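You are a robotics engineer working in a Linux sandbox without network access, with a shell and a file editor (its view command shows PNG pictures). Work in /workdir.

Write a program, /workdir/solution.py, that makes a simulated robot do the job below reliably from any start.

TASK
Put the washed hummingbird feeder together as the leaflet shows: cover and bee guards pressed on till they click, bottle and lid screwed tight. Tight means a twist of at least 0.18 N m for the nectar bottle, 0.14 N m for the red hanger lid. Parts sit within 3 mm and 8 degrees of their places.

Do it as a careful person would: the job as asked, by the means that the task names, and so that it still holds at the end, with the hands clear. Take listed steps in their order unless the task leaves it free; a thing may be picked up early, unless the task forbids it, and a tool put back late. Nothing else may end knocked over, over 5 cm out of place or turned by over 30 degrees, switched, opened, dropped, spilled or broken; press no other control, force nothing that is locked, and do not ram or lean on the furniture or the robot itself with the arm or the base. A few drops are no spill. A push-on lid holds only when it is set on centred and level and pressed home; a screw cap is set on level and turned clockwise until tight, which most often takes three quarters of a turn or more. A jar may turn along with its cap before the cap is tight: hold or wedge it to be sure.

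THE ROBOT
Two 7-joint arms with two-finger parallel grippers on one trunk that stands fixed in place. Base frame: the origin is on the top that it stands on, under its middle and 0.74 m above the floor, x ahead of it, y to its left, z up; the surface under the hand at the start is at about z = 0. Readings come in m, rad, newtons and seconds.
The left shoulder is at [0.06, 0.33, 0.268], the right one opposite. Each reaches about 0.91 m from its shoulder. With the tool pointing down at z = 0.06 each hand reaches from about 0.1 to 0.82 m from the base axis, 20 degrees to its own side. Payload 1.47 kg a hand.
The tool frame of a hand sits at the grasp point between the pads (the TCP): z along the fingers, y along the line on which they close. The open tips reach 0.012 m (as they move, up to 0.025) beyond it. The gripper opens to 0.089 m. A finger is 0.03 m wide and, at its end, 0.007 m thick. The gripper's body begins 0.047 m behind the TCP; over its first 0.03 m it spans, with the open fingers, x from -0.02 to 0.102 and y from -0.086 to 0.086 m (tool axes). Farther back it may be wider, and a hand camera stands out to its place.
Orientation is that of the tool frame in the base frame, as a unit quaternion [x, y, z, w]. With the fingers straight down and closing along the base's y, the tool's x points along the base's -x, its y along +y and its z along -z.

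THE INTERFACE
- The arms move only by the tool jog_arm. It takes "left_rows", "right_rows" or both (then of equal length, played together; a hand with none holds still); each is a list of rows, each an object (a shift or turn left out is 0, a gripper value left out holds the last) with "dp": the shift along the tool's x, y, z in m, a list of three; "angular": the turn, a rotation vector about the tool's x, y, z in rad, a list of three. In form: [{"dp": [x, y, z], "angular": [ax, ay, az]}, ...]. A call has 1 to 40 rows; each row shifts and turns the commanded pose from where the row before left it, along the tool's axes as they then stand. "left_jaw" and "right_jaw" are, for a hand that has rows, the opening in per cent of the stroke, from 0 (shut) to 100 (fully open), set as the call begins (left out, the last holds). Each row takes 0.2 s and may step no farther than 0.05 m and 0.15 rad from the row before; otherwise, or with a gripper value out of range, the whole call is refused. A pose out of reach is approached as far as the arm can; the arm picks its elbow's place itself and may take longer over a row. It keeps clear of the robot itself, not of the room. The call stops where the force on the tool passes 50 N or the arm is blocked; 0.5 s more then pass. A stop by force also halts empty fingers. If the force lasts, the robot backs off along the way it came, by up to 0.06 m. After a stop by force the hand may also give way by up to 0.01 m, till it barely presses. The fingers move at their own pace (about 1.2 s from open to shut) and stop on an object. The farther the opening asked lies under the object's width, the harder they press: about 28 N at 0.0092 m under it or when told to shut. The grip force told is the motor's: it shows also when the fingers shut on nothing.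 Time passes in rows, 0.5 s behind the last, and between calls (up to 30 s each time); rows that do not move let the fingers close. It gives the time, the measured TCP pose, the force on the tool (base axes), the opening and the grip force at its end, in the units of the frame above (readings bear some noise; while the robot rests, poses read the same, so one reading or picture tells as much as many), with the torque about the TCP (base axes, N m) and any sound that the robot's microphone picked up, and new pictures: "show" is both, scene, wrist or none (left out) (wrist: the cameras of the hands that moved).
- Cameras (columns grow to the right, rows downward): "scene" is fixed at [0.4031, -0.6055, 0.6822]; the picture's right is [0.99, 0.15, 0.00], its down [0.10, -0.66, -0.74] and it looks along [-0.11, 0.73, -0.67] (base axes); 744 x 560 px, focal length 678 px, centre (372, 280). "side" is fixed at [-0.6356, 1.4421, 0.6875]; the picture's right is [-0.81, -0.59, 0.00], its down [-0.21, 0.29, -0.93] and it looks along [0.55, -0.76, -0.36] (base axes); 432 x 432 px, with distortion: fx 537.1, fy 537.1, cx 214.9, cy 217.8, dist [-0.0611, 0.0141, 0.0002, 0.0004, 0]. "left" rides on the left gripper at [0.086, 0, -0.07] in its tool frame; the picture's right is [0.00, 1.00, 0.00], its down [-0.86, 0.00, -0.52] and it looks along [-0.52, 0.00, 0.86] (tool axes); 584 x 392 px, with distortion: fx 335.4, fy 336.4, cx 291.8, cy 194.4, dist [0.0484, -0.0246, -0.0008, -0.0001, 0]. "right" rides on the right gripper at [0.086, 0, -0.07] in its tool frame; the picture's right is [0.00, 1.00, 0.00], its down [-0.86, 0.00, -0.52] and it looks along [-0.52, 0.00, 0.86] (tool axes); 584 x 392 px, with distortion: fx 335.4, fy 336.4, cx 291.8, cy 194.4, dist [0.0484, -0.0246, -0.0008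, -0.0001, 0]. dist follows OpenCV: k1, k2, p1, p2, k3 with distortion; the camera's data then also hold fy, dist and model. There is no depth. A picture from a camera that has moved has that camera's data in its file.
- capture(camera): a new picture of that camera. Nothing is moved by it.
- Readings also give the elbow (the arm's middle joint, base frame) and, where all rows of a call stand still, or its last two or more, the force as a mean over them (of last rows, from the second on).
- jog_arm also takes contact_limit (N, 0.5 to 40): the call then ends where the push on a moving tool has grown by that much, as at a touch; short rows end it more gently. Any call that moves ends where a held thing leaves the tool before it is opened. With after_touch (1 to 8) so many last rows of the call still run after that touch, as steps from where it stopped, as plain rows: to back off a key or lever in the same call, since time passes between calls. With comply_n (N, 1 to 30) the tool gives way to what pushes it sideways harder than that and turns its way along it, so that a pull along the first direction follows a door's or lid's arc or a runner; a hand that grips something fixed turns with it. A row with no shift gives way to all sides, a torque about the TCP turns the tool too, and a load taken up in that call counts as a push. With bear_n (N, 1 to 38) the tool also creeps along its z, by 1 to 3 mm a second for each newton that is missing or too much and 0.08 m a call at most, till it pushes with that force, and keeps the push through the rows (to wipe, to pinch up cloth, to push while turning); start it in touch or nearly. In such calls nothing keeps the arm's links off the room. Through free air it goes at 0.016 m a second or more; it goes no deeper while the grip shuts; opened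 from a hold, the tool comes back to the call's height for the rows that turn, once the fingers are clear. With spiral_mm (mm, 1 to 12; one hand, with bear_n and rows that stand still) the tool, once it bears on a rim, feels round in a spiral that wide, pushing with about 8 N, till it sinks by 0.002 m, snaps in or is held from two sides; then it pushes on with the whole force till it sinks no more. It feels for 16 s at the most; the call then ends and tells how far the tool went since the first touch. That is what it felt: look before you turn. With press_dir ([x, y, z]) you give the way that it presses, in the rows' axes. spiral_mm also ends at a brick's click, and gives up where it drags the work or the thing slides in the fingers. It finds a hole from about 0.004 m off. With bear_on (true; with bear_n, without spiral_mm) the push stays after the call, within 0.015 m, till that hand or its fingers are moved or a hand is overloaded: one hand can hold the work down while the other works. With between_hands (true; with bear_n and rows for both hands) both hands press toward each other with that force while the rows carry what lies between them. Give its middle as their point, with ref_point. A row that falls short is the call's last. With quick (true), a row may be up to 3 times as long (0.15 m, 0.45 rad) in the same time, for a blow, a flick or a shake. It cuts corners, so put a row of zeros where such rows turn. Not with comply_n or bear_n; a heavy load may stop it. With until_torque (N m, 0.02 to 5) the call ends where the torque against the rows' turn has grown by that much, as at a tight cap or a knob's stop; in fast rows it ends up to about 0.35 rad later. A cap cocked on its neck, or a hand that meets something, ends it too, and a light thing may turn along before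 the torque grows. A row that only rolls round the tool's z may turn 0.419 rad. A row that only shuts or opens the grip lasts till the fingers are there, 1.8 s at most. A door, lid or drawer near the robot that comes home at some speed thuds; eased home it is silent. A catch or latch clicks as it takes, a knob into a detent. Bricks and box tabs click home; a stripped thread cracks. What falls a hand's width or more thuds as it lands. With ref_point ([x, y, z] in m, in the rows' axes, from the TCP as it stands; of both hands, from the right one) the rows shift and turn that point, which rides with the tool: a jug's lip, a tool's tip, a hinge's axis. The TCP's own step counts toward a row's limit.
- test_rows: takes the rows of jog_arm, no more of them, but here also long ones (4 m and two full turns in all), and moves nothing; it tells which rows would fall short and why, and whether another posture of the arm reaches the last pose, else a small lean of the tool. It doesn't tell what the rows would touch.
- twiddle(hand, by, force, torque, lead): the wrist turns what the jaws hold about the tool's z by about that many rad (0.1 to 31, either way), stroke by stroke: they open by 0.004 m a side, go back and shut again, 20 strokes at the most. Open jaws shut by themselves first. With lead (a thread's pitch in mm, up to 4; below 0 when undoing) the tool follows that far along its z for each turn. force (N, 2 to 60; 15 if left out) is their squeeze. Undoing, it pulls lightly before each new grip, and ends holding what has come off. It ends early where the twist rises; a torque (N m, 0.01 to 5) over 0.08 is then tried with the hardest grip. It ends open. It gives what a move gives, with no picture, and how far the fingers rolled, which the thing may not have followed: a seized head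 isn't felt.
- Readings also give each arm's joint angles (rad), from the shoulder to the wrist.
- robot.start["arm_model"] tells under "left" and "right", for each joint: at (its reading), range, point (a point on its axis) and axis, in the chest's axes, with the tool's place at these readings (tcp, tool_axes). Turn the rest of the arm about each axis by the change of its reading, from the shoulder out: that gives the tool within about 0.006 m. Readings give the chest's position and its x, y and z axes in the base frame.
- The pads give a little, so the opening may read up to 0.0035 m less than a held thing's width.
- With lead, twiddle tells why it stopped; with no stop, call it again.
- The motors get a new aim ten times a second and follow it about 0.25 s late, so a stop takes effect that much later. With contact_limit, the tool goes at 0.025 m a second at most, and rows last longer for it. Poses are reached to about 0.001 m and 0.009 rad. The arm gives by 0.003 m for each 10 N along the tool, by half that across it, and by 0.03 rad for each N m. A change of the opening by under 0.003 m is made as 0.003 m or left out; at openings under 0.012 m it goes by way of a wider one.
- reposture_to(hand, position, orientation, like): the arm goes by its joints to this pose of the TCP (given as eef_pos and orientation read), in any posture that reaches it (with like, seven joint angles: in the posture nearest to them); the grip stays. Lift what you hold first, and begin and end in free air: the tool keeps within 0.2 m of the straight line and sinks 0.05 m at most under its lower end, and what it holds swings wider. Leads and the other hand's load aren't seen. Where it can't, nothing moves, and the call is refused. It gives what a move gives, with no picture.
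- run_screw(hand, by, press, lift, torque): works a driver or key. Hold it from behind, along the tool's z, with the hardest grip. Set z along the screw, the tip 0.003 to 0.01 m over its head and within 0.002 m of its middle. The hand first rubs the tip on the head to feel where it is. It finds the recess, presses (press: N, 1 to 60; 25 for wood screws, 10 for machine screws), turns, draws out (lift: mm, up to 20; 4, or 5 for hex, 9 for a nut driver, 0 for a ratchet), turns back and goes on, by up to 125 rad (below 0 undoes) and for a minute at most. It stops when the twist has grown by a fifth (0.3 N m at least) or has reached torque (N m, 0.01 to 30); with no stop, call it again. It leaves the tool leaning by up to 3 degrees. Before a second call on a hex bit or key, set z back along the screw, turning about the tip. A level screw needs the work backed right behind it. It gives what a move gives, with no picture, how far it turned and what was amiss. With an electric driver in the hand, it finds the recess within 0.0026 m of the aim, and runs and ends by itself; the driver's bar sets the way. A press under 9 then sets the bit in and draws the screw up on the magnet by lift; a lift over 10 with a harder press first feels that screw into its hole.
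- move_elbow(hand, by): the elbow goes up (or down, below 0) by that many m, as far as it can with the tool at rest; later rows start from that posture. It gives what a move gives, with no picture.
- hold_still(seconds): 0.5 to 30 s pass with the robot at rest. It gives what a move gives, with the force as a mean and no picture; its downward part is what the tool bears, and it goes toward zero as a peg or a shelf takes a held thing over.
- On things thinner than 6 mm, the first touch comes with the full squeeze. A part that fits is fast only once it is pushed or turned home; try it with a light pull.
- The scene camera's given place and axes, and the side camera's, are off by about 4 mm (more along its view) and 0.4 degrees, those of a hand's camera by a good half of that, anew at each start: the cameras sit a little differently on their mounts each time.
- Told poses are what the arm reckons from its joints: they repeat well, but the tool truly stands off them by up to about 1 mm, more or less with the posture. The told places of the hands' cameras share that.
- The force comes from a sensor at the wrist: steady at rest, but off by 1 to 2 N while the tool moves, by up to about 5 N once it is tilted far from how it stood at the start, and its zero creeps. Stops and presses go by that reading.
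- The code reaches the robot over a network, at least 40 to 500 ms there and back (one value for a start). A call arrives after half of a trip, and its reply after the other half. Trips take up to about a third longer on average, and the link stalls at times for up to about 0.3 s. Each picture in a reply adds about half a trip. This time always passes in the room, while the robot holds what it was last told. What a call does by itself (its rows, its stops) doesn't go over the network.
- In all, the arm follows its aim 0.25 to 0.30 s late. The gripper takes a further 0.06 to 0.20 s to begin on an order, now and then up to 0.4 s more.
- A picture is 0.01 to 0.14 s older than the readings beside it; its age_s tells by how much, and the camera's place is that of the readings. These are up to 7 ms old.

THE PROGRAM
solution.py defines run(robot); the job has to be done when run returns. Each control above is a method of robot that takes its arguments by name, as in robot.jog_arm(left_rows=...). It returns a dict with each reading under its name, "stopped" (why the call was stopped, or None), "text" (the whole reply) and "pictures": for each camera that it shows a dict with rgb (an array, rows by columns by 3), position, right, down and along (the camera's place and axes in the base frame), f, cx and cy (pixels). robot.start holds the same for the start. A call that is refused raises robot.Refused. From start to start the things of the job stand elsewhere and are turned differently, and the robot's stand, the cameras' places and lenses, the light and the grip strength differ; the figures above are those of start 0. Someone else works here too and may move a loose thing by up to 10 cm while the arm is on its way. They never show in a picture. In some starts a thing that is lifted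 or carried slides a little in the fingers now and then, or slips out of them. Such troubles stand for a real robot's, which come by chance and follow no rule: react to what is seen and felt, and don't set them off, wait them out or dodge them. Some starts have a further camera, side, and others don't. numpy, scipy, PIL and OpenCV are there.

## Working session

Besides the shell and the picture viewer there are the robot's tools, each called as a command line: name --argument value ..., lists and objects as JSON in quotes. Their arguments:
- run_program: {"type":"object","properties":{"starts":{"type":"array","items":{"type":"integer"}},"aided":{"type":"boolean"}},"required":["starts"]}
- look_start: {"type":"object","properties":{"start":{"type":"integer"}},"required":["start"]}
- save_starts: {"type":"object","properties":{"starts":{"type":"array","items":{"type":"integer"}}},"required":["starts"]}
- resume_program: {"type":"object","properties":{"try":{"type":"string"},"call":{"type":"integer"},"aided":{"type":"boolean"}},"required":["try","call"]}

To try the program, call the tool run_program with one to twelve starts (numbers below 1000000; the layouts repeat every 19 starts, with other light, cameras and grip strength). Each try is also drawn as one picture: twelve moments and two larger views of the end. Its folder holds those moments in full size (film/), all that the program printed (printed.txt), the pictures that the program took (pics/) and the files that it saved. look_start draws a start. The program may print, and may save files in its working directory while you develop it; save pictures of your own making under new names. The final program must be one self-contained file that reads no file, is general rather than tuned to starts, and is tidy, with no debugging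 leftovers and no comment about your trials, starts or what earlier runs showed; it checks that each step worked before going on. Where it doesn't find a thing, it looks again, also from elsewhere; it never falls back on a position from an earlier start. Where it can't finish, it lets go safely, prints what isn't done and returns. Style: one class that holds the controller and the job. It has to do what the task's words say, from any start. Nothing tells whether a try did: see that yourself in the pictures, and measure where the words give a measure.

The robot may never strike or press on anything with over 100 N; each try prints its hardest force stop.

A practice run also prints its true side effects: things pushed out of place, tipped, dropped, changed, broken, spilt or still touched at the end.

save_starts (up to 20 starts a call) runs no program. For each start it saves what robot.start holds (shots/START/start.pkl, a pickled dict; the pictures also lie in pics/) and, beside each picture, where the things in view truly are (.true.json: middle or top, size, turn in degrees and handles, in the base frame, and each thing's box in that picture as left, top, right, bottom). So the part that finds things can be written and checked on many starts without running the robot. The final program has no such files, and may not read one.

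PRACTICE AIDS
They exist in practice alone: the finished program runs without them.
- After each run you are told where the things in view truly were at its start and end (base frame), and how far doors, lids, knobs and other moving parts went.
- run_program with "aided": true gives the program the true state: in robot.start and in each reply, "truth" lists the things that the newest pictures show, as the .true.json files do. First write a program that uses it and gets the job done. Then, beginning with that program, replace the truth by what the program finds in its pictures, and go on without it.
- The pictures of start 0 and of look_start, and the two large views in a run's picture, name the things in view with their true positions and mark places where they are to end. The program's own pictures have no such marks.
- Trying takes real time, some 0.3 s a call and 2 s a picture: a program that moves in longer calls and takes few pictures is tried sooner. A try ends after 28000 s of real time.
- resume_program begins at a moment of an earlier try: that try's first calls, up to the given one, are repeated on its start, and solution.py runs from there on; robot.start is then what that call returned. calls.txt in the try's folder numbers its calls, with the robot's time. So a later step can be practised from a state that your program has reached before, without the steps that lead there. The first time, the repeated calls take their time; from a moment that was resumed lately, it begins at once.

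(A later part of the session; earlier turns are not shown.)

```bash
cd /workdir; ls; wc -l src/*; cat build.sh
```

```text
base.py
build.sh
cal3.pkl
cal8.pkl
calib1.py
cam.py
crop.py
dev.py
devlib.py
e1.py
e2.py
e3.py
e4.py
ed.py
ev.sh
feeder.py
fing.py
geo.py
holds.py
inj.json
kin.py
kin.sh
lay.py
lg.sh
meas.py
meas2.py
mkinj.py
mont.py
off.py
p.py
p1.py
p2.py
pics
runs
shots
solution.py
src
src_021
src_022
src_026
src_032
src_033
start0
stcall.py
t1.py
t10.py
t11.py
t12.py
t13.py
t14.py
t14b.py
t15.py
t16.py
t17.py
t18.py
t19.py
t2.py
t20.py
t21.py
t22.py
t23.py
t3.py
t4.py
t5.py
t6.py
t7.py
t8.py
t9.py
t_det.py
t_kin.py
t_leaf.py
t_plan.py
t_sig.py
truth.py
x1.py
x2.py
x3.py
x4.py
x5.py
x6.py
x7.py
xb.py
xi.py
xr.py
xt.py
   285 src/00_head.py
   106 src/10_arm.py
    92 src/15_room.py
   198 src/20_move.py
   230 src/30_see.py
   303 src/40_find.py
   271 src/50_hold.py
   416 src/60_steps.py
     2 src/90_run.py
  1903 total
#!/bin/sh
# build.sh            -> final solution.py ; build.sh tail.py -> dev version
cd /workdir; cat src/[0-8]*.py > feeder.py; cat feeder.py dev.py > devlib.py
if [ -n "$1" ]; then cat devlib.py "$@" > solution.py; else cat feeder.py src/9*.py > solution.py; fi
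python3 -c "import ast;ast.parse(open('/workdir/solution.py').read())"
```

```bash
cd /workdir; cat src/00_head* src/10_arm* src/15_room*
```

```text
"""Puts the hummingbird feeder together as its leaflet shows.

Lengths are in metres, angles in radians. A pose is a pair (position, rotation
matrix). The origin of a part is the middle of its underside; that of the
bottle is the middle of its neck's mouth, with z along its axis.
"""
import re
from collections import Counter
from contextlib import suppress
from functools import lru_cache, partial
from itertools import count, islice, permutations, product
from types import SimpleNamespace

import cv2
import numpy as np
from scipy.ndimage import map_coordinates, maximum_filter
from scipy.spatial import Delaunay
from scipy.spatial.distance import cdist
from scipy.spatial.transform import Rotation

HANDS = ("left", "right")
UP = np.array([0.0, 0.0, 1.0])
STROKE = 0.0889
DEGREE = np.pi / 180
STROKE_TURN = 4.4


def other_hand(hand):
    return HANDS[hand == "left"]


def turn(vector):
    """The rotation matrix of a rotation vector."""
    return Rotation.from_rotvec(np.array(vector, float)).as_matrix()


def turn_between(first, second):
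    """The rotation vector, in base axes, that takes one rotation to another."""
    return Rotation.from_matrix(second @ first.T).as_rotvec()


def heading(yaw, tilt=0.0):
    """A tool with its camera toward yaw, pointing down or tilted toward yaw."""
    return turn(yaw * UP) @ np.diag([1.0, -1.0, -1.0]) @ turn([0, tilt, 0])


def level(angle):
    """The level unit vector at this azimuth."""
    return np.array([np.cos(angle), np.sin(angle), 0.0])


def azimuth(vector):
    return np.arctan2(vector[1], vector[0])


def wrapped(angle, period=2 * np.pi):
    return (angle + period / 2) % period - period / 2


def apart(first, second):
    """The distance of two points as seen from above."""
    return float(np.hypot(first[0] - second[0], first[1] - second[1]))


def placed(pose, points):
    return np.asarray(points) @ pose[1].T + pose[0]


def chained(first, second):
    return placed(first, second[0]), first[1] @ second[1]


def inverse(pose):
    return -pose[1].T @ pose[0], pose[1].T


def raised(pose, by):
    return pose[0] + by * UP, pose[1]


def stood_off(tool, by):
    """A tool pose raised and, as far as it is tilted, drawn back."""
    return tool[0] + by * UP - 0.03 * tool[1][:, 2] * [1, 1, 0], tool[1]


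def is_close(first, second, distance, angle):
    return (np.linalg.norm(first[0] - second[0]) < distance
            and np.linalg.norm(turn_between(first[1], second[1])) < angle)


def rings(*profile, about=(0, 0), points=48):
    """Points on level circles, each given as (radius, height) in millimetres."""
    angles = np.linspace(0, 2 * np.pi, points, endpoint=False)
    return 1e-3 * np.vstack([
        np.c_[about[0] + radius * np.cos(angles), about[1] + radius * np.sin(angles),
              np.full(points, height)]
        for radius, height in profile])


def grid(xs, ys, zs):
    return np.array(list(product(xs, ys, zs)), float)


def on_sheet(spots):
    """Spots of the leaflet's sheet, in millimetres, as points of the leaflet."""
    return 1e-3 * np.array(spots) @ np.array([(1, 0, 0), SHEET]) - [0, LEAFLET[1], 0]


def middle(pose, kind):
    return placed(pose, [0, 0, 0.065 if kind == "bottle" else 0.005])


@lru_cache(maxsize=None)
def bulk_points(kind):
    """Points on the edges of the cylinders that enclose a part."""
    return np.vstack([rings((1e3 * radius, 1e3 * low), (1e3 * radius, 1e3 * high), points=24)
                      for radius, low, high in BULK[kind]])


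def tipped(yaw, tilt):
    """The rotation of a part that has tipped over, so that its underside faces toward yaw."""
    return turn(yaw * UP) @ turn([0, -tilt, 0])


def resting(kind, spot, rotation):
    """The pose of a part that touches the table, turned so, with its middle over a spot."""
    position = spot - middle((0, rotation), kind)
    return np.r_[position[:2], -(bulk_points(kind) @ rotation[2]).min()], rotation


def settled(kind, pose):
    """The pose in which a part comes to rest when it is let go like this on the table."""
    axis = pose[1][:, 2]
    tilt = np.arccos(np.clip(axis[2], -1, 1))
    rest = min(RESTS.get(kind, (0,)), key=lambda rest: abs(rest * DEGREE - tilt)) * DEGREE
    return resting(kind, middle(pose, kind), turn((rest - tilt) * np.cross(UP, level(azimuth(axis)))) @ pose[1])


def is_toppled(kind, pose):
    return kind in RIGHTING and pose[1][2, 2] < 0.9


def grip_for(kind, pose):
    return GRIPS["hub" if kind == "flower" and pose[1][2, 2] < -0.9 else kind]


def tip_depth(gap):
    """How far the finger tips reach beyond the TCP; the fingers swing on links."""
    return np.sqrt(0.055 ** 2 - (gap / 2 - 0.009) ** 2) - 0.0297


# The hand camera's nominal place in the tool frame.
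MOUNT = (np.array([0.086, 0.0, -0.0704]), turn([0, -0.5434, 0]) @ turn(np.pi / 2 * UP))

# The edges of an open finger as its camera sees them, from the middle of the
# pad's lower edge: first end, second end, number of samples.
FINGER_EDGES = (
    ((0.015, 0.0025, -0.00115), (0.015, 0.0065, -0.00115), 6),
    ((0.015, 0.00797, -0.002), (0.015, 0.00797, -0.015), 10),
    ((0.012, 0.00095, 0.0), (-0.009, 0.00095, 0.0), 12),
    ((-0.015, 0.0006, -0.006), (-0.015, 0.0006, -0.028), 10))

# What each kind of part looks like: the mix of red, green and blue in which it outshines
# its ground, and what makes up its outline: convex solids, holes right through it, and rims
# with the side on which the part lies. Bores (radius, height, side) tell which way up it is.
RED, GREEN, YELLOW = (1, -1, 0), (-1, 1, 0), (0.3, 0.7, -1)
WHITE, BLACK, CLEAR, BLUISH = (0, 0.3, 0.7), (-1, 0, 0), (-0.7, 0, 1.1), (-1, 0, 1.1)
LOOKS = {
    "basin": dict(colour=CLEAR, contrast=4, solids=[rings((62, 0), (62, 3.5)), rings((56, 3.5), (56, 30))],
                  rims=[(rings((56, 30)), 1), (rings((53, 30)), -1)]),
    "rim": dict(colour=CLEAR, contrast=4, rims=[(rings((56, 30)), 1), (rings((53, 30)), -1)]),
    "perch": dict(colour=GREEN, solids=[rings((60.5, 0), (60.5, 13.7))],
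                  holes=[rings((57, 0)), rings((57, 13.7))],
                  rims=[(rings((85.2, 2.5)), 1), (rings((79.6, 2.5)), -1)]),
    "rail": dict(colour=GREEN, rims=[(rings((85.2, 6)), 1), (rings((79.6, 6)), -1)]),
    "cover": dict(colour=RED, solids=[rings((60.3, 0), (60.3, 11.7), (59, 13))]),
    "flower": dict(colour=WHITE, solids=[
        rings((9.3, 8.7), (9.3, 11), about=7.9 * level(k * 72 * DEGREE), points=24) for k in range(5)],
        bores=[(4.8, 11, 1), (4.3, 0, -1)]),
    "guard": dict(colour=YELLOW, solids=[rings((7.6, 0), (7.5, 9.5), (6.6, 11.5), (4, 14.3), points=24)],
                  bores=[(1.4, 14.3, 1), (4.3, 0.5, -1)]),
    "seal": dict(colour=BLACK, contrast=4.5, solids=[rings((15.5, 0), (15.5, 6))],
                 holes=[rings((10, 0)), rings((10, 6))]),
    "bottle": dict(colour=BLUISH, contrast=3, solids=[
        rings((15.5, 0), (15.5, 19)), rings((15.5, 19), (28, 35), (28, 102)), rings((25, 102), (25, 112))]),
    "lid": dict(colour=RED, solids=[rings((29.1, 0), (29.1, 12), (28, 15), (8, 20))]),
}

# The perch's band and rail, cut into convex pieces.
PERCH_PIECES = [rings(*product(radii, heights), points=24).reshape(4, 24, 3)[:, [k - 1, k]].reshape(-1, 3)
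                for radii, heights in (((57, 61), (0, 14)), ((79.5, 86), (-1, 5))) for k in range(24)]

# How each kind stands out on a map of the table: the radii between which it shows its
# colour and between which the table does, its height there, and the least excess.
# Larger kinds come first.
BLOBS = dict(
    cover=((0.022, 0.055), (0.068, 0.082), 0.013, 0.6), lid=((0, 0.025), (0.038, 0.052), 0.015, 0.7),
    perch=((0.056, 0.062), (0.03, 0.05), 0.008, 0.22), basin=((0, 0.055), (0.068, 0.085), 0.015, 0.14),
    bottle=((0, 0.026), (0.06, 0.075), 0.028, 0.25), flower=((0.005, 0.014), (0.022, 0.032), 0.01, 0.45),
    guard=((0, 0.006), (0.014, 0.022), 0.008, 0.35), seal=((0.01, 0.015), (0.02, 0.027), 0.004, 0.6))

# How many there are of each kind, and the cylinders that enclose one: radius,
# lower end, upper end.
COUNT = dict(basin=1, perch=1, cover=1, flower=4, guard=4, seal=1, bottle=1, lid=1)
BULK = dict(basin=[(0.062, 0, 0.004), (0.056, 0, 0.030)], perch=[(0.086, 0, 0.005), (0.061, 0, 0.014)],
            cover=[(0.0605, 0, 0.013), (0.045, 0, 0.031)], flower=[(0.017, 0.0085, 0.011), (0.008, 0, 0.011)],
            guard=[(0.0076, 0, 0.0105), (0.005, 0, 0.0145)], seal=[(0.0155, 0, 0.006)],
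            bottle=[(0.028, 0.022, 0.112), (0.0155, 0, 0.022)],
            lid=[(0.0295, 0, 0.015), (0.012, 0, 0.028), (0.001, 0, 0.037)])

# The tilts at which parts can rest on the table, the usual one first, and the turn
# that brings a toppled one to the next better of them; both in degrees.
RESTS = dict(flower=(0, 180), guard=(0, 180, 90, 140), seal=(0, 90), bottle=(90,), lid=(0, 143, 90))
RIGHTING = dict(flower=95, guard=75, seal=75, lid=90)

# How each kind is gripped: the height of the finger tips over its underside, the
# opening on the way to it, the opening asked for, the opening that then results,
# and how far over the grip the hand stays on its way there and back. A flower that
# lies on its face is gripped by its hub.
GRIPS = {kind: SimpleNamespace(tips=tips, open=wide, shut=shut, width=width, over=over)
         for kind, (tips, wide, shut, width, over) in dict(
             basin=(0.015, 0.022, 0, 0.0053, 0.09), perch=(0.007, 0.02, 0, 0.0053, 0.1),
             cover=(0.015, 0.052, 0, 0.04, 0.07), flower=(0.002, 0.046, 0.026, 0.0304, 0.06),
             hub=(0.0037, 0.046, 0, 0.016, 0.06),
             guard=(0.0015, 0.03, 0, 0.015, 0.06), seal=(0.0015, 0.045, 0, 0.0155, 0.06),
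             bottle=(0, 0.08, 0, 0.056, 0.08), lid=(0.002, 0.08, 0, 0.0586, 0.07)).items()}

# The grip on the cover's socket, above the flowers, and how far the feeder is tipped by it.
SOCKET = SimpleNamespace(tips=0.0457, open=0.05, width=0.04)
TIPPING = 54 * DEGREE

# How each kind is fitted. Its heights on the feeder: from where the feeder is looked
# at, where it may first touch, where the hand stops with it (give or take the play),
# and where it is when home. Then the opening that lets it go.
SEATS = {kind: SimpleNamespace(over=over, entry=entry, stop=stop, play=play, home=home, open=wide)
         for kind, (over, entry, stop, play, home, wide) in dict(
             perch=(0.065, 0.03, 0.0205, 0.0045, 0.0035, 0.014), cover=(0.09, 0.03, 0.023, 0.003, 0.022, 0.052),
             flower=(0.088, 0.053, 0.034, 0.003, 0.034, 0.039), guard=(0.088, 0.053, 0.0466, 0.002, 0.0454, 0.024),
             seal=(0.086, 0.0505, 0.048, 0.003, 0.035, 0.036), bottle=(0.072, 0.0515, 0.0473, 0.002, 0.04, 0.08),
             lid=(0.187, 0.152, 0.1474, 0.002, 0.141, 0.08)).items()}

# The pushes, in rising order, under which a part is to click home.
PRESSES = dict(cover=(30, 38), guard=(18, 24, 30))

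# How a part is screwed. The TCP's heights: for the strokes, where the palm meets the
# part once that is home, and for the tightening. Then the push that holds the feeder
# to the table meanwhile, and the twists that are reached.
SCREWS = dict(bottle=SimpleNamespace(stroke=0.14, palm=0.1055, firm=0.1055, push=30, twists=(0.3, 0.35)),
              lid=SimpleNamespace(stroke=0.1708, palm=0.1315, firm=0.165, push=16, twists=(0.2, 0.26)))

# Balls (x, y, z, radius) that enclose a finger, from the middle of its pad's lower
# edge, the rest of the hand, from the TCP, and the pole between the arms.
FINGER = np.vstack([
    np.c_[grid((-0.0115, -0.004, 0.004, 0.0115), (0.0035,), (-0.003, -0.009, -0.015)), [0.0045] * 12],
    np.c_[grid((-0.008, 0.008), (0.007,), (-0.026, -0.038)), [0.01] * 4],
    [(0, 0.016, -0.055, 0.018), (0, 0.02, -0.072, 0.022)]])
HAND = np.vstack([
    np.c_[grid((0,), (-0.02, 0.02), (-0.073,)), [0.028] * 2],
    np.c_[grid((0,), (-0.022, 0.022), (-0.1, -0.13)), [0.042] * 4],
    [(0, 0, -0.165, 0.05), (0, 0, -0.205, 0.052), (-0.053, 0, -0.11, 0.032),
     (0.088, 0, -0.076, 0.026), (0.064, 0, -0.098, 0.018)]])
POLE = np.vstack([
    [(0, 0, 0.02, 0.055), (0, 0, 0.07, 0.055), (0.04, 0, 0.09, 0.035), (-0.06, 0, 0.1, 0.045)],
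    np.linspace((0, 0, 0.12, 0.03), (-0.16, 0, 0.8, 0.03), 18)])

# The middles of the tops of the cover's four ports.
PORTS = rings((41, 31), points=4)

# The leaflet: half its width and depth, its height, and the way its sheet rises
# from its foot; then red and blank spots on the sheet (across, up; millimetres).
LEAFLET = np.array([0.21, 0.0965, 0.265])
SHEET = np.array([0, np.cos(62 * DEGREE), np.sin(62 * DEGREE)])
RED_SPOTS = ((50, 233), (150, 218), (-150, 130), (-75, 115), (-25, 113), (50, 120), (150, 120),
             (150, 157), (-101, 84), (-101, 35), (101, 48))
BLANK_SPOTS = ((-175, 30), (-175, 75), (-35, 30), (-35, 75), (30, 30), (175, 30), (175, 75),
               (10, 150), (100, 150), (175, 285))

# The work place on the table, as a map.
MAP_CORNER, MAP_SIZE = np.array([-0.15, -0.8]), np.array([1.2, 1.6])


class Setback(Exception):
    """A step did not work; it may be tried again."""


class FeederJob:
    """The controller of both arms and the assembly that they do."""

    TRIES = 8

    def __init__(self, robot):
        self.robot = robot
        self.readings = dict(robot.start)
        self.chains = {hand: self.read_chain(hand) for hand in HANDS}
        self.stand = np.vstack([POLE] + [self.column_balls(hand) for hand in HANDS])
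        self.mounts = {hand: MOUNT for hand in HANDS}
        self.held = {hand: None for hand in HANDS}
        self.calibrations = {hand: [] for hand in HANDS}
        self.barred = {hand: [] for hand in HANDS}
        self.aims = {}
        self.grips_tried = []
        self.parts = []
        self.tabletop = []
        self.numbers = count()
        self.missed = {}
        self.leaflet = self.wall = None
        self.clicked = False
        pictures = robot.start["pictures"]
        self.first_views = {name: self.view(pictures[name], name if name in HANDS else None)
                            for name in ("side", "scene", *HANDS) if name in pictures}

    # ---------------------------------------------------------------- readings

    def call(self, control, **arguments):
        """Run one control of the robot, keep what it reads and hears, and watch what the hands hold."""
        reply = getattr(self.robot, control)(**arguments)
        self.readings.update(reply)
        for sounds in re.findall(r"^heard:.*", reply["text"], re.MULTILINE):
            for sound in re.findall("snap|click|pop", sounds):
                self.clicked = sound != "pop"
        for hand, part in self.held.items():
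            if part and self.gap(hand) < part.grip.width - min(0.0035, 0.6 * part.grip.width):
                self.forget(part)
                raise Setback(f"the {part.kind} slipped out of the {hand} hand")
        return reply

    def tool(self, hand):
        return (np.array(self.readings[hand + "_eef_pos"], float),
                Rotation.from_quat(self.readings[hand + "_orientation"]).as_matrix())

    def joints(self, hand):
        return np.array(self.readings[hand + "_joint angles"], float)

    def gap(self, hand):
        return float(np.clip(self.readings[hand + "_finger_gap"], 0, STROKE))

    def load(self, hand):
        """The weight that a resting tool bears, but for the sensor's zero."""
        return -self.readings[hand + "_contact_force"][2]

    # -------------------------------------------------------------- kinematics

    def read_chain(self, hand):
        """An arm's joints and tool in the base frame, as they stand at the start."""
        model = self.readings["arm_model"][hand]
        chest = np.array(self.readings["chest position"]), np.array(self.readings["chest axes"]).T
        axes = np.array(model["axis"]) @ chest[1].T
        axes /= np.linalg.norm(axes, axis=1, keepdims=True)
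        rotation = Rotation.from_matrix(chest[1] @ np.array(model["tool_axes"]).T).as_matrix()
        return SimpleNamespace(
            angles=np.array(model["at"]), limits=np.array(model["range"]), axes=axes,
            points=placed(chest, model["point"]), crosses=[np.cross(np.eye(3), axis) for axis in axes],
            tool=(placed(chest, model["tcp"]), rotation))

    def shoulder(self, hand):
        return self.chains[hand].points[0]

    def forward(self, hand, joints):
        """The tool's pose, and a point and the axis of each joint, at these angles."""
        chain = self.chains[hand]
        shift, rotation, points, axes = np.zeros(3), np.eye(3), [], []
        for point, axis, cross, angle in zip(chain.points, chain.axes, chain.crosses, joints - chain.angles):
            points.append(rotation @ point + shift)
            axes.append(rotation @ axis)
            rotation = rotation @ (np.eye(3) + np.sin(angle) * cross + (1 - np.cos(angle)) * cross @ cross)
            shift = points[-1] - rotation @ point
        return chained((shift, rotation), chain.tool), np.array(points), np.array(axes)

    def solve(self, hand, pose, swivel=0.0, near=None):
        """Joint angles for a pose, elbow up and well inside their ranges, or None."""
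        chain = self.chains[hand]
        if near is None:
            out = azimuth(pose[0] - 0.2 * pose[1][:, 2] - self.shoulder(hand))
            joints = np.array([out * np.sign(chain.axes[0, 2]) - 0.8 * swivel, 0, swivel, 1.8, 0, 1.2, 0])
            (_, rotation), _, axes = self.forward(hand, joints)
            joints[6] = azimuth(rotation.T @ pose[1][:, 0]) * np.sign(axes[6] @ rotation[:, 2])
        else:
            joints = np.array(near)
        free = [0, 1, 3, 4, 5, 6]
        for _ in range(40):
            (position, rotation), points, axes = self.forward(hand, joints)
            error = np.r_[pose[0] - position, 0.3 * turn_between(rotation, pose[1])]
            if np.linalg.norm(error) < 3e-4:
                joints[6] = wrapped(joints[6])
                room = np.minimum(joints - chain.limits[:, 0], chain.limits[:, 1] - joints)
                return joints if room.min() > 0.12 and joints[3] > 0.5 else None
            slopes = np.r_[np.cross(axes, position - points).T, 0.3 * axes.T][:, free]
            step = np.linalg.solve(slopes.T @ slopes + 1e-4 * np.eye(6), slopes.T @ error)
            joints[free] += step / max(1, np.abs(step).max() / 0.4)
        return None

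    # --------------------------------------------------------------- clearance

    @staticmethod
    def hand_balls(tool, gap):
        finger = FINGER + [0, gap / 2, tip_depth(gap), 0]
        balls = np.r_[finger, finger * [1, -1, 1, 1], HAND]
        return np.c_[placed(tool, balls[:, :3]), balls[:, 3]]

    @staticmethod
    def part_balls(kind, pose):
        points = bulk_points(kind)
        return np.c_[placed(pose, points), np.zeros(len(points))]

    def column_balls(self, hand):
        return np.linspace([*self.shoulder(hand)[:2], 0.005, 0.064], [*self.shoulder(hand), 0.054], 10)

    def arm_balls(self, hand, joints):
        """The tool's pose at these angles, and balls round the links that move."""
        tool, points, axes = self.forward(hand, joints)
        shoulder, upper, elbow, wrist = points[1:5]
        bulges = 0.062 * np.sign(axes[0, 2]) * axes
        fore = wrist + axes[4] * (axes[4] @ (elbow - wrist))
        middle, lower = (shoulder + upper) / 2, (fore + wrist) / 2
        centres = [shoulder + bulges[1], (shoulder + middle) / 2 + bulges[1], middle, upper,
                   elbow - bulges[3], fore - bulges[3] / 2, (fore + lower) / 2, lower,
                   (lower + wrist) / 2 - bulges[5], wrist - bulges[5], wrist, points[6] - 0.1 * tool[1][:, 2]]
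        return tool, np.c_[centres, np.full(len(centres), 0.062)]

    def robot_balls(self, hand, joints=None):
        """Balls round an arm, its hand and what that holds."""
        tool, arm = self.arm_balls(hand, self.joints(hand) if joints is None else joints)
        part = self.held[hand]
        load = [self.part_balls(part.kind, chained(tool, part.in_hand))] if part else []
        return np.vstack([arm, self.hand_balls(tool, self.gap(hand)), *load])

    @staticmethod
    def between(first, second):
        """The least distance between two sets of balls."""
        return float((cdist(first[:, :3], second[:, :3]) - first[:, 3:] - second[:, 3]).min())

    def from_leaflet(self, points):
        """How far points are from the leaflet and from the wall that it stands against."""
        if self.leaflet is None:
            return np.full(len(points), np.inf)
        local = placed(inverse(self.leaflet), points)
        front = (local + [0, LEAFLET[1], 0]) @ np.cross([1, 0, 0], SHEET)
        side = np.abs(local[:, 0]) - LEAFLET[0]
        profile = np.maximum(front, local[:, 2] - LEAFLET[2])
        sheet = np.hypot(np.maximum(side, 0), np.maximum(profile, 0)) + np.minimum(np.maximum(side, profile), 0)
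        return np.minimum(sheet - 0.008, self.wall[1] - points @ self.wall[0])

    def note_leaflet(self, pose):
        """Enter the leaflet, and the wall: that is behind it, and behind the arms as they stand."""
        toward = level(azimuth(pose[1][:, 1]) - wrapped(azimuth(pose[1][:, 1]), np.pi / 2))
        rear = placed(pose, grid((-1, 1), (1,), (0,)) * LEAFLET) @ toward
        arms = np.vstack([self.robot_balls(hand) for hand in HANDS])
        self.leaflet, self.wall = pose, (toward, max(*rear, *(arms[:, :3] @ toward + arms[:, 3])))

    def from_parts(self, points, skip=()):
        """How far points are from the parts that no hand holds."""
        distances = np.full(len(points), np.inf)
        for part in self.parts:
            if part not in skip and part not in self.held.values():
                local = (points - part.pose[0]) @ part.pose[1]
                reach = np.hypot(local[:, 0], local[:, 1])
                for radius, low, high in BULK[part.kind]:
                    beside, beyond = reach - radius, np.maximum(low - local[:, 2], local[:, 2] - high)
                    outside = np.hypot(np.maximum(beside, 0), np.maximum(beyond, 0))
                    distances = np.minimum(distances, outside + np.minimum(np.maximum(beside, beyond), 0))
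        return distances

    def room(self, balls, skip=()):
        """How much room balls have from the parts, the leaflet, the wall, the robot's stand
        and, but for the small ones of the finger tips, the table."""
        table = np.where(balls[:, 3] > 0.015, balls[:, 2], np.inf)
        things = np.min([self.from_parts(balls[:, :3], skip), self.from_leaflet(balls[:, :3]), table], axis=0)
        return min((things - balls[:, 3]).min(), self.between(balls, self.stand))

    def arm_room(self, arm):
        """How much room the links have; those at the shoulder sit on the stand."""
        return min(self.room(arm[3:]), (self.from_leaflet(arm[:3, :3]) - arm[:3, 3]).min())

    def leeway(self, hand, joints, balls):
        """How much room an arm has from itself and, as it were, from the postures that it could not reach."""
        barred = [0.1 * np.abs(joints - other)[:6].max() - 0.01 for other in self.barred[hand]]
        return min([self.between(balls[:3], balls[8:]), *barred])

    def passage(self, hand, joints):
        """How much room an arm has in this posture, from the table and from itself too."""
        balls = self.robot_balls(hand, joints)
        return min(self.arm_room(balls), (balls[:, 2] - balls[:, 3]).min(), self.leeway(hand, joints, balls))
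```

```bash
cd /workdir; cat src/20_move*
```

```text
    # ------------------------------------------------------------------ motion

    def aim(self, hand):
        """The pose from which a tool's next rows count: the one last asked for, while that is known."""
        return self.aims.get(hand) or self.tool(hand)

    def jog(self, hand, pose=None, gap=None, step=0.03, swing=0.12, still=0, **options):
        """Move a tool straight to a pose, step by step; tell why it stopped, or None."""
        position, rotation = start = self.aim(hand)
        rows = []
        if pose is not None:
            shift, twist = pose[0] - position, rotation.T @ turn_between(rotation, pose[1])
            number = int(max(np.linalg.norm(shift) / step, np.linalg.norm(twist) / swing)) + 1
            rows = [dict(dp=((rotation @ turn(twist * k / number)).T @ shift / number).tolist(),
                         angular=(twist / number).tolist()) for k in range(number)]
        rows += [dict(dp=[0, 0, 0])] * max(still, not rows)
        if gap is not None:
            options[hand + "_jaw"] = float(np.clip(100 * gap / STROKE, 0, 100))
        known = self.aims.pop(hand, None)
        for first in range(0, len(rows), 40):
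            reply = self.call("jog_arm", **{hand + "_rows": rows[first:first + 40]}, **options)
            if reply["stopped"]:
                return reply["stopped"]
        if known and "bear_n" not in options and np.linalg.norm((pose or start)[0] - self.tool(hand)[0]) < 0.005:
            self.aims[hand] = pose or start
        return None

    def look(self, hand, pose=None, **options):
        """Move to a pose, if one is given, come to rest and take a picture."""
        self.jog(hand, pose, still=3, show="wrist", **options)
        return self.view(self.readings["pictures"][hand], hand)

    def swing(self, hand, joints):
        """Go by the joints to these angles, in shorter hops if need be; tell whether the arm got there."""
        position, rotation = pose = self.forward(hand, joints)[0]
        self.aims.pop(hand, None)
        try:
            reply = self.call("reposture_to", hand=hand, position=position.tolist(), like=joints.tolist(),
                              orientation=Rotation.from_matrix(rotation).as_quat().tolist())
        except self.robot.Refused:
            if np.abs(joints - self.joints(hand)).max() > 0.25:
                return self.swing(hand, (self.joints(hand) + joints) / 2) and self.swing(hand, joints)
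            self.jog(hand, pose, step=0.015)
            return is_close(self.tool(hand), pose, 0.015, 0.15)
        if reply["stopped"]:
            raise Setback(f"the {hand} arm was stopped on its way")
        self.aims[hand] = pose
        return True

    def align(self, hand, pose):
        """Close in on a pose from above till the tool stands right over it."""
        for above in (0.004, 0.002, 0):
            self.jog(hand, raised(pose, above), step=0.015, still=2)
            if apart(self.tool(hand)[0], pose[0]) < 0.0007:
                break
            self.aims.pop(hand, None)

    def lift(self, hand, by, **options):
        return self.jog(hand, raised(self.aim(hand), by), **options)

    def lower(self, hand, by, touch):
        """Go straight down, gently, till the tool touches with this force."""
        return self.lift(hand, -by, step=0.002, contact_limit=touch)

    # ------------------------------------------------------------------ travel

    def postures(self, hand, poses):
        """Joint angles, one set for each pose, in which the arm is clear of the room; or None."""
        if any(np.linalg.norm(placed(pose, [0, 0, -0.247]) - self.shoulder(hand)) > 0.71 for pose in poses):
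            return None
        now = self.joints(hand)
        stay = [(0, now)] * bool(np.linalg.norm(poses[0][0] - self.tool(hand)[0]) < 0.12 and abs(now[2]) < 1.6)
        for swivel, near in stay + [(swivel, None) for swivel in (0, 0.5, -0.5, 1.0, -1.0, 1.5, -1.5)]:
            found = []
            for pose in poses:
                joints = self.solve(hand, pose, swivel, found[-1] if found else near)
                if joints is None or abs(joints[5]) < 0.3 or (found and np.abs(joints - found[-1]).max() > 1.2):
                    break
                tool, arm = self.arm_balls(hand, joints)
                own = np.r_[arm, self.hand_balls(tool, STROKE)]
                if min(self.arm_room(arm), self.leeway(hand, joints, own)) < 0.012:
                    break
                found.append(joints)
            else:
                return found
        return None

    @staticmethod
    def sweep(first, second):
        """Postures close together along the way by the joints from one posture to another."""
        length = np.abs(second - first) @ [0.7, 0.7, 0.5, 0.6, 0.25, 0.3, 0.12]
        return np.linspace(first, second, int(length / 0.025) + 2)

    def detours(self, hand, joints):
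        """Postures above this one or drawn back from it."""
        position, rotation = self.forward(hand, joints)[0]
        out = azimuth(position - self.shoulder(hand))
        found = [self.solve(hand, (position + by * UP, rotation), near=joints) for by in (0.05, 0.12, 0.25)]
        for reach, height in ((0.45, 0.2), (0.3, 0.2), (0.45, 0.38), (0.36, 0.5)):
            back = self.solve(hand, (self.shoulder(hand) * [1, 1, 0] + reach * level(out) + height * UP, heading(out)))
            found.append(None if back is None else np.r_[back[:6], joints[6]])
        return [joints for joints in found if joints is not None]

    def route(self, hand, goal, avoid=None):
        """Postures through which an arm reaches a goal without touching anything, or None."""
        def room(joints):
            spare = self.passage(hand, joints)
            return spare if avoid is None else min(spare, self.between(self.robot_balls(hand, joints), avoid))

        @lru_cache(maxsize=None)
        def passable(first, second):
            way = self.sweep(stops[first], stops[second])
            ends = [room(way[0]) if first == 0 else np.inf, room(way[-1]) if second == 1 else np.inf]
            steps = np.arange(len(way))
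            needed = np.minimum(ends[0] + 0.002 * (steps - 1), ends[1] + 0.002 * (steps[::-1] - 1)).clip(max=0.02)
            return all(room(way[index]) >= needed[index] for index in np.argsort(np.abs(steps - len(way) / 2) % 4))

        stops = [self.joints(hand), goal]
        if passable(0, 1):
            return [goal]
        stops += self.detours(hand, stops[0]) + self.detours(hand, goal)
        ways = [(0, *between, 1) for length in (1, 2) for between in permutations(range(2, len(stops)), length)]
        ways.sort(key=lambda way: sum(np.linalg.norm(stops[a] - stops[b]) + 0.2 for a, b in zip(way, way[1:])))
        for way in ways:
            if all(passable(*leg) for leg in zip(way, way[1:])):
                return [stops[index] for index in way[1:]]
        return None

    def follow(self, hand, route):
        """Go through postures in hops short enough for the arm to keep to the checked way."""
        for goal in route:
            start = self.joints(hand)
            hops = int(np.abs(goal - start)[:6].max() / 1.0) + 1
            for joints in np.linspace(start, goal, hops + 1)[1:]:
                if not self.swing(hand, joints):
                    self.barred[hand] += [joints, goal]
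                    raise Setback(f"the {hand} arm finds no way")

    def parking(self, hand, balls):
        """The route, empty if none is needed, that takes an arm well clear of these balls; or None."""
        def clear(joints):
            own = self.robot_balls(hand, joints)
            return min(self.between(own[3:], balls), 1.7 * self.between(own[:3], balls))

        now, outward, options = self.joints(hand), np.sign(self.shoulder(hand)[1]), []
        if clear(now) > 0.05:
            return []
        for angle, (reach, height) in product(range(-30, 121, 30), ((0.33, 0.3), (0.33, 0.5), (0.55, 0.45))):
            out = outward * angle * DEGREE
            spot = self.shoulder(hand) * [1, 1, 0] + reach * level(out) + height * UP
            for joints in self.postures(hand, [(spot, heading(out))]) or ():
                joints = np.r_[joints[:6], now[6] / 2]
                if self.passage(hand, joints) > 0.025 and clear(joints) > 0.02:
                    options.append((100 * max(0.09 - clear(joints), 0) + abs(angle - 55) / 50 + height, joints))
        other = self.robot_balls(other_hand(hand))
        routes = (self.route(hand, joints, other) for _, joints in sorted(options, key=lambda option: option[0])[:5])
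        return next(filter(None, routes), None)

    def plans(self, options, gap, skip=(), margin=0.001):
        """Those of these (cost, hand, tool poses) that are free and in reach, the cheapest first."""
        ranked = []
        for cost, hand, poses in options:
            hands = [self.hand_balls(pose, gap) for pose in poses]
            room = min(min(self.room(balls, skip), self.between(balls[-len(HAND):], self.stand) - 0.015)
                       for balls in hands)
            twist = np.linalg.norm(turn_between(self.tool(hand)[1], poses[0][1]))
            if room > margin:
                ranked.append((cost + 0.1 * twist + 60 * max(0.012 - room, 0) + 300 * max(-room, 0), hand, poses))
        for _, hand, poses in sorted(ranked, key=lambda option: option[0]):
            postures = self.postures(hand, poses)
            if postures:
                yield SimpleNamespace(hand=hand, poses=poses, postures=postures)

    def choose(self, plans):
        """The first of these plans for which both arms find their ways, or None."""
        for plan in islice(plans, 20):
            hand, now = plan.hand, self.joints(plan.hand)
            plan.route = [] if np.abs(plan.postures[0] - now).max() < 0.15 else self.route(hand, plan.postures[0])
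            if plan.route is None:
                continue
            stops = [now, *plan.route, *plan.postures]
            way = [joints for leg in zip(stops, stops[1:]) for joints in self.sweep(*leg)[::-2]]
            plan.parking = self.parking(other_hand(hand), np.vstack([self.robot_balls(hand, joints) for joints in way]))
            if plan.parking is not None:
                return plan
            # If the other arm cannot make way, there may be a way round it.
            other = self.robot_balls(other_hand(hand))
            if all(self.between(self.robot_balls(hand, joints), other) > 0.03 for joints in plan.postures):
                plan.parking, plan.route = [], self.route(hand, plan.postures[0], other)
                if plan.route:
                    return plan
        return None

    def travel(self, plan):
        """Bring an arm to the first posture of a plan, once the other one is out of its way."""
        self.follow(other_hand(plan.hand), plan.parking)
        self.follow(plan.hand, plan.route)
```

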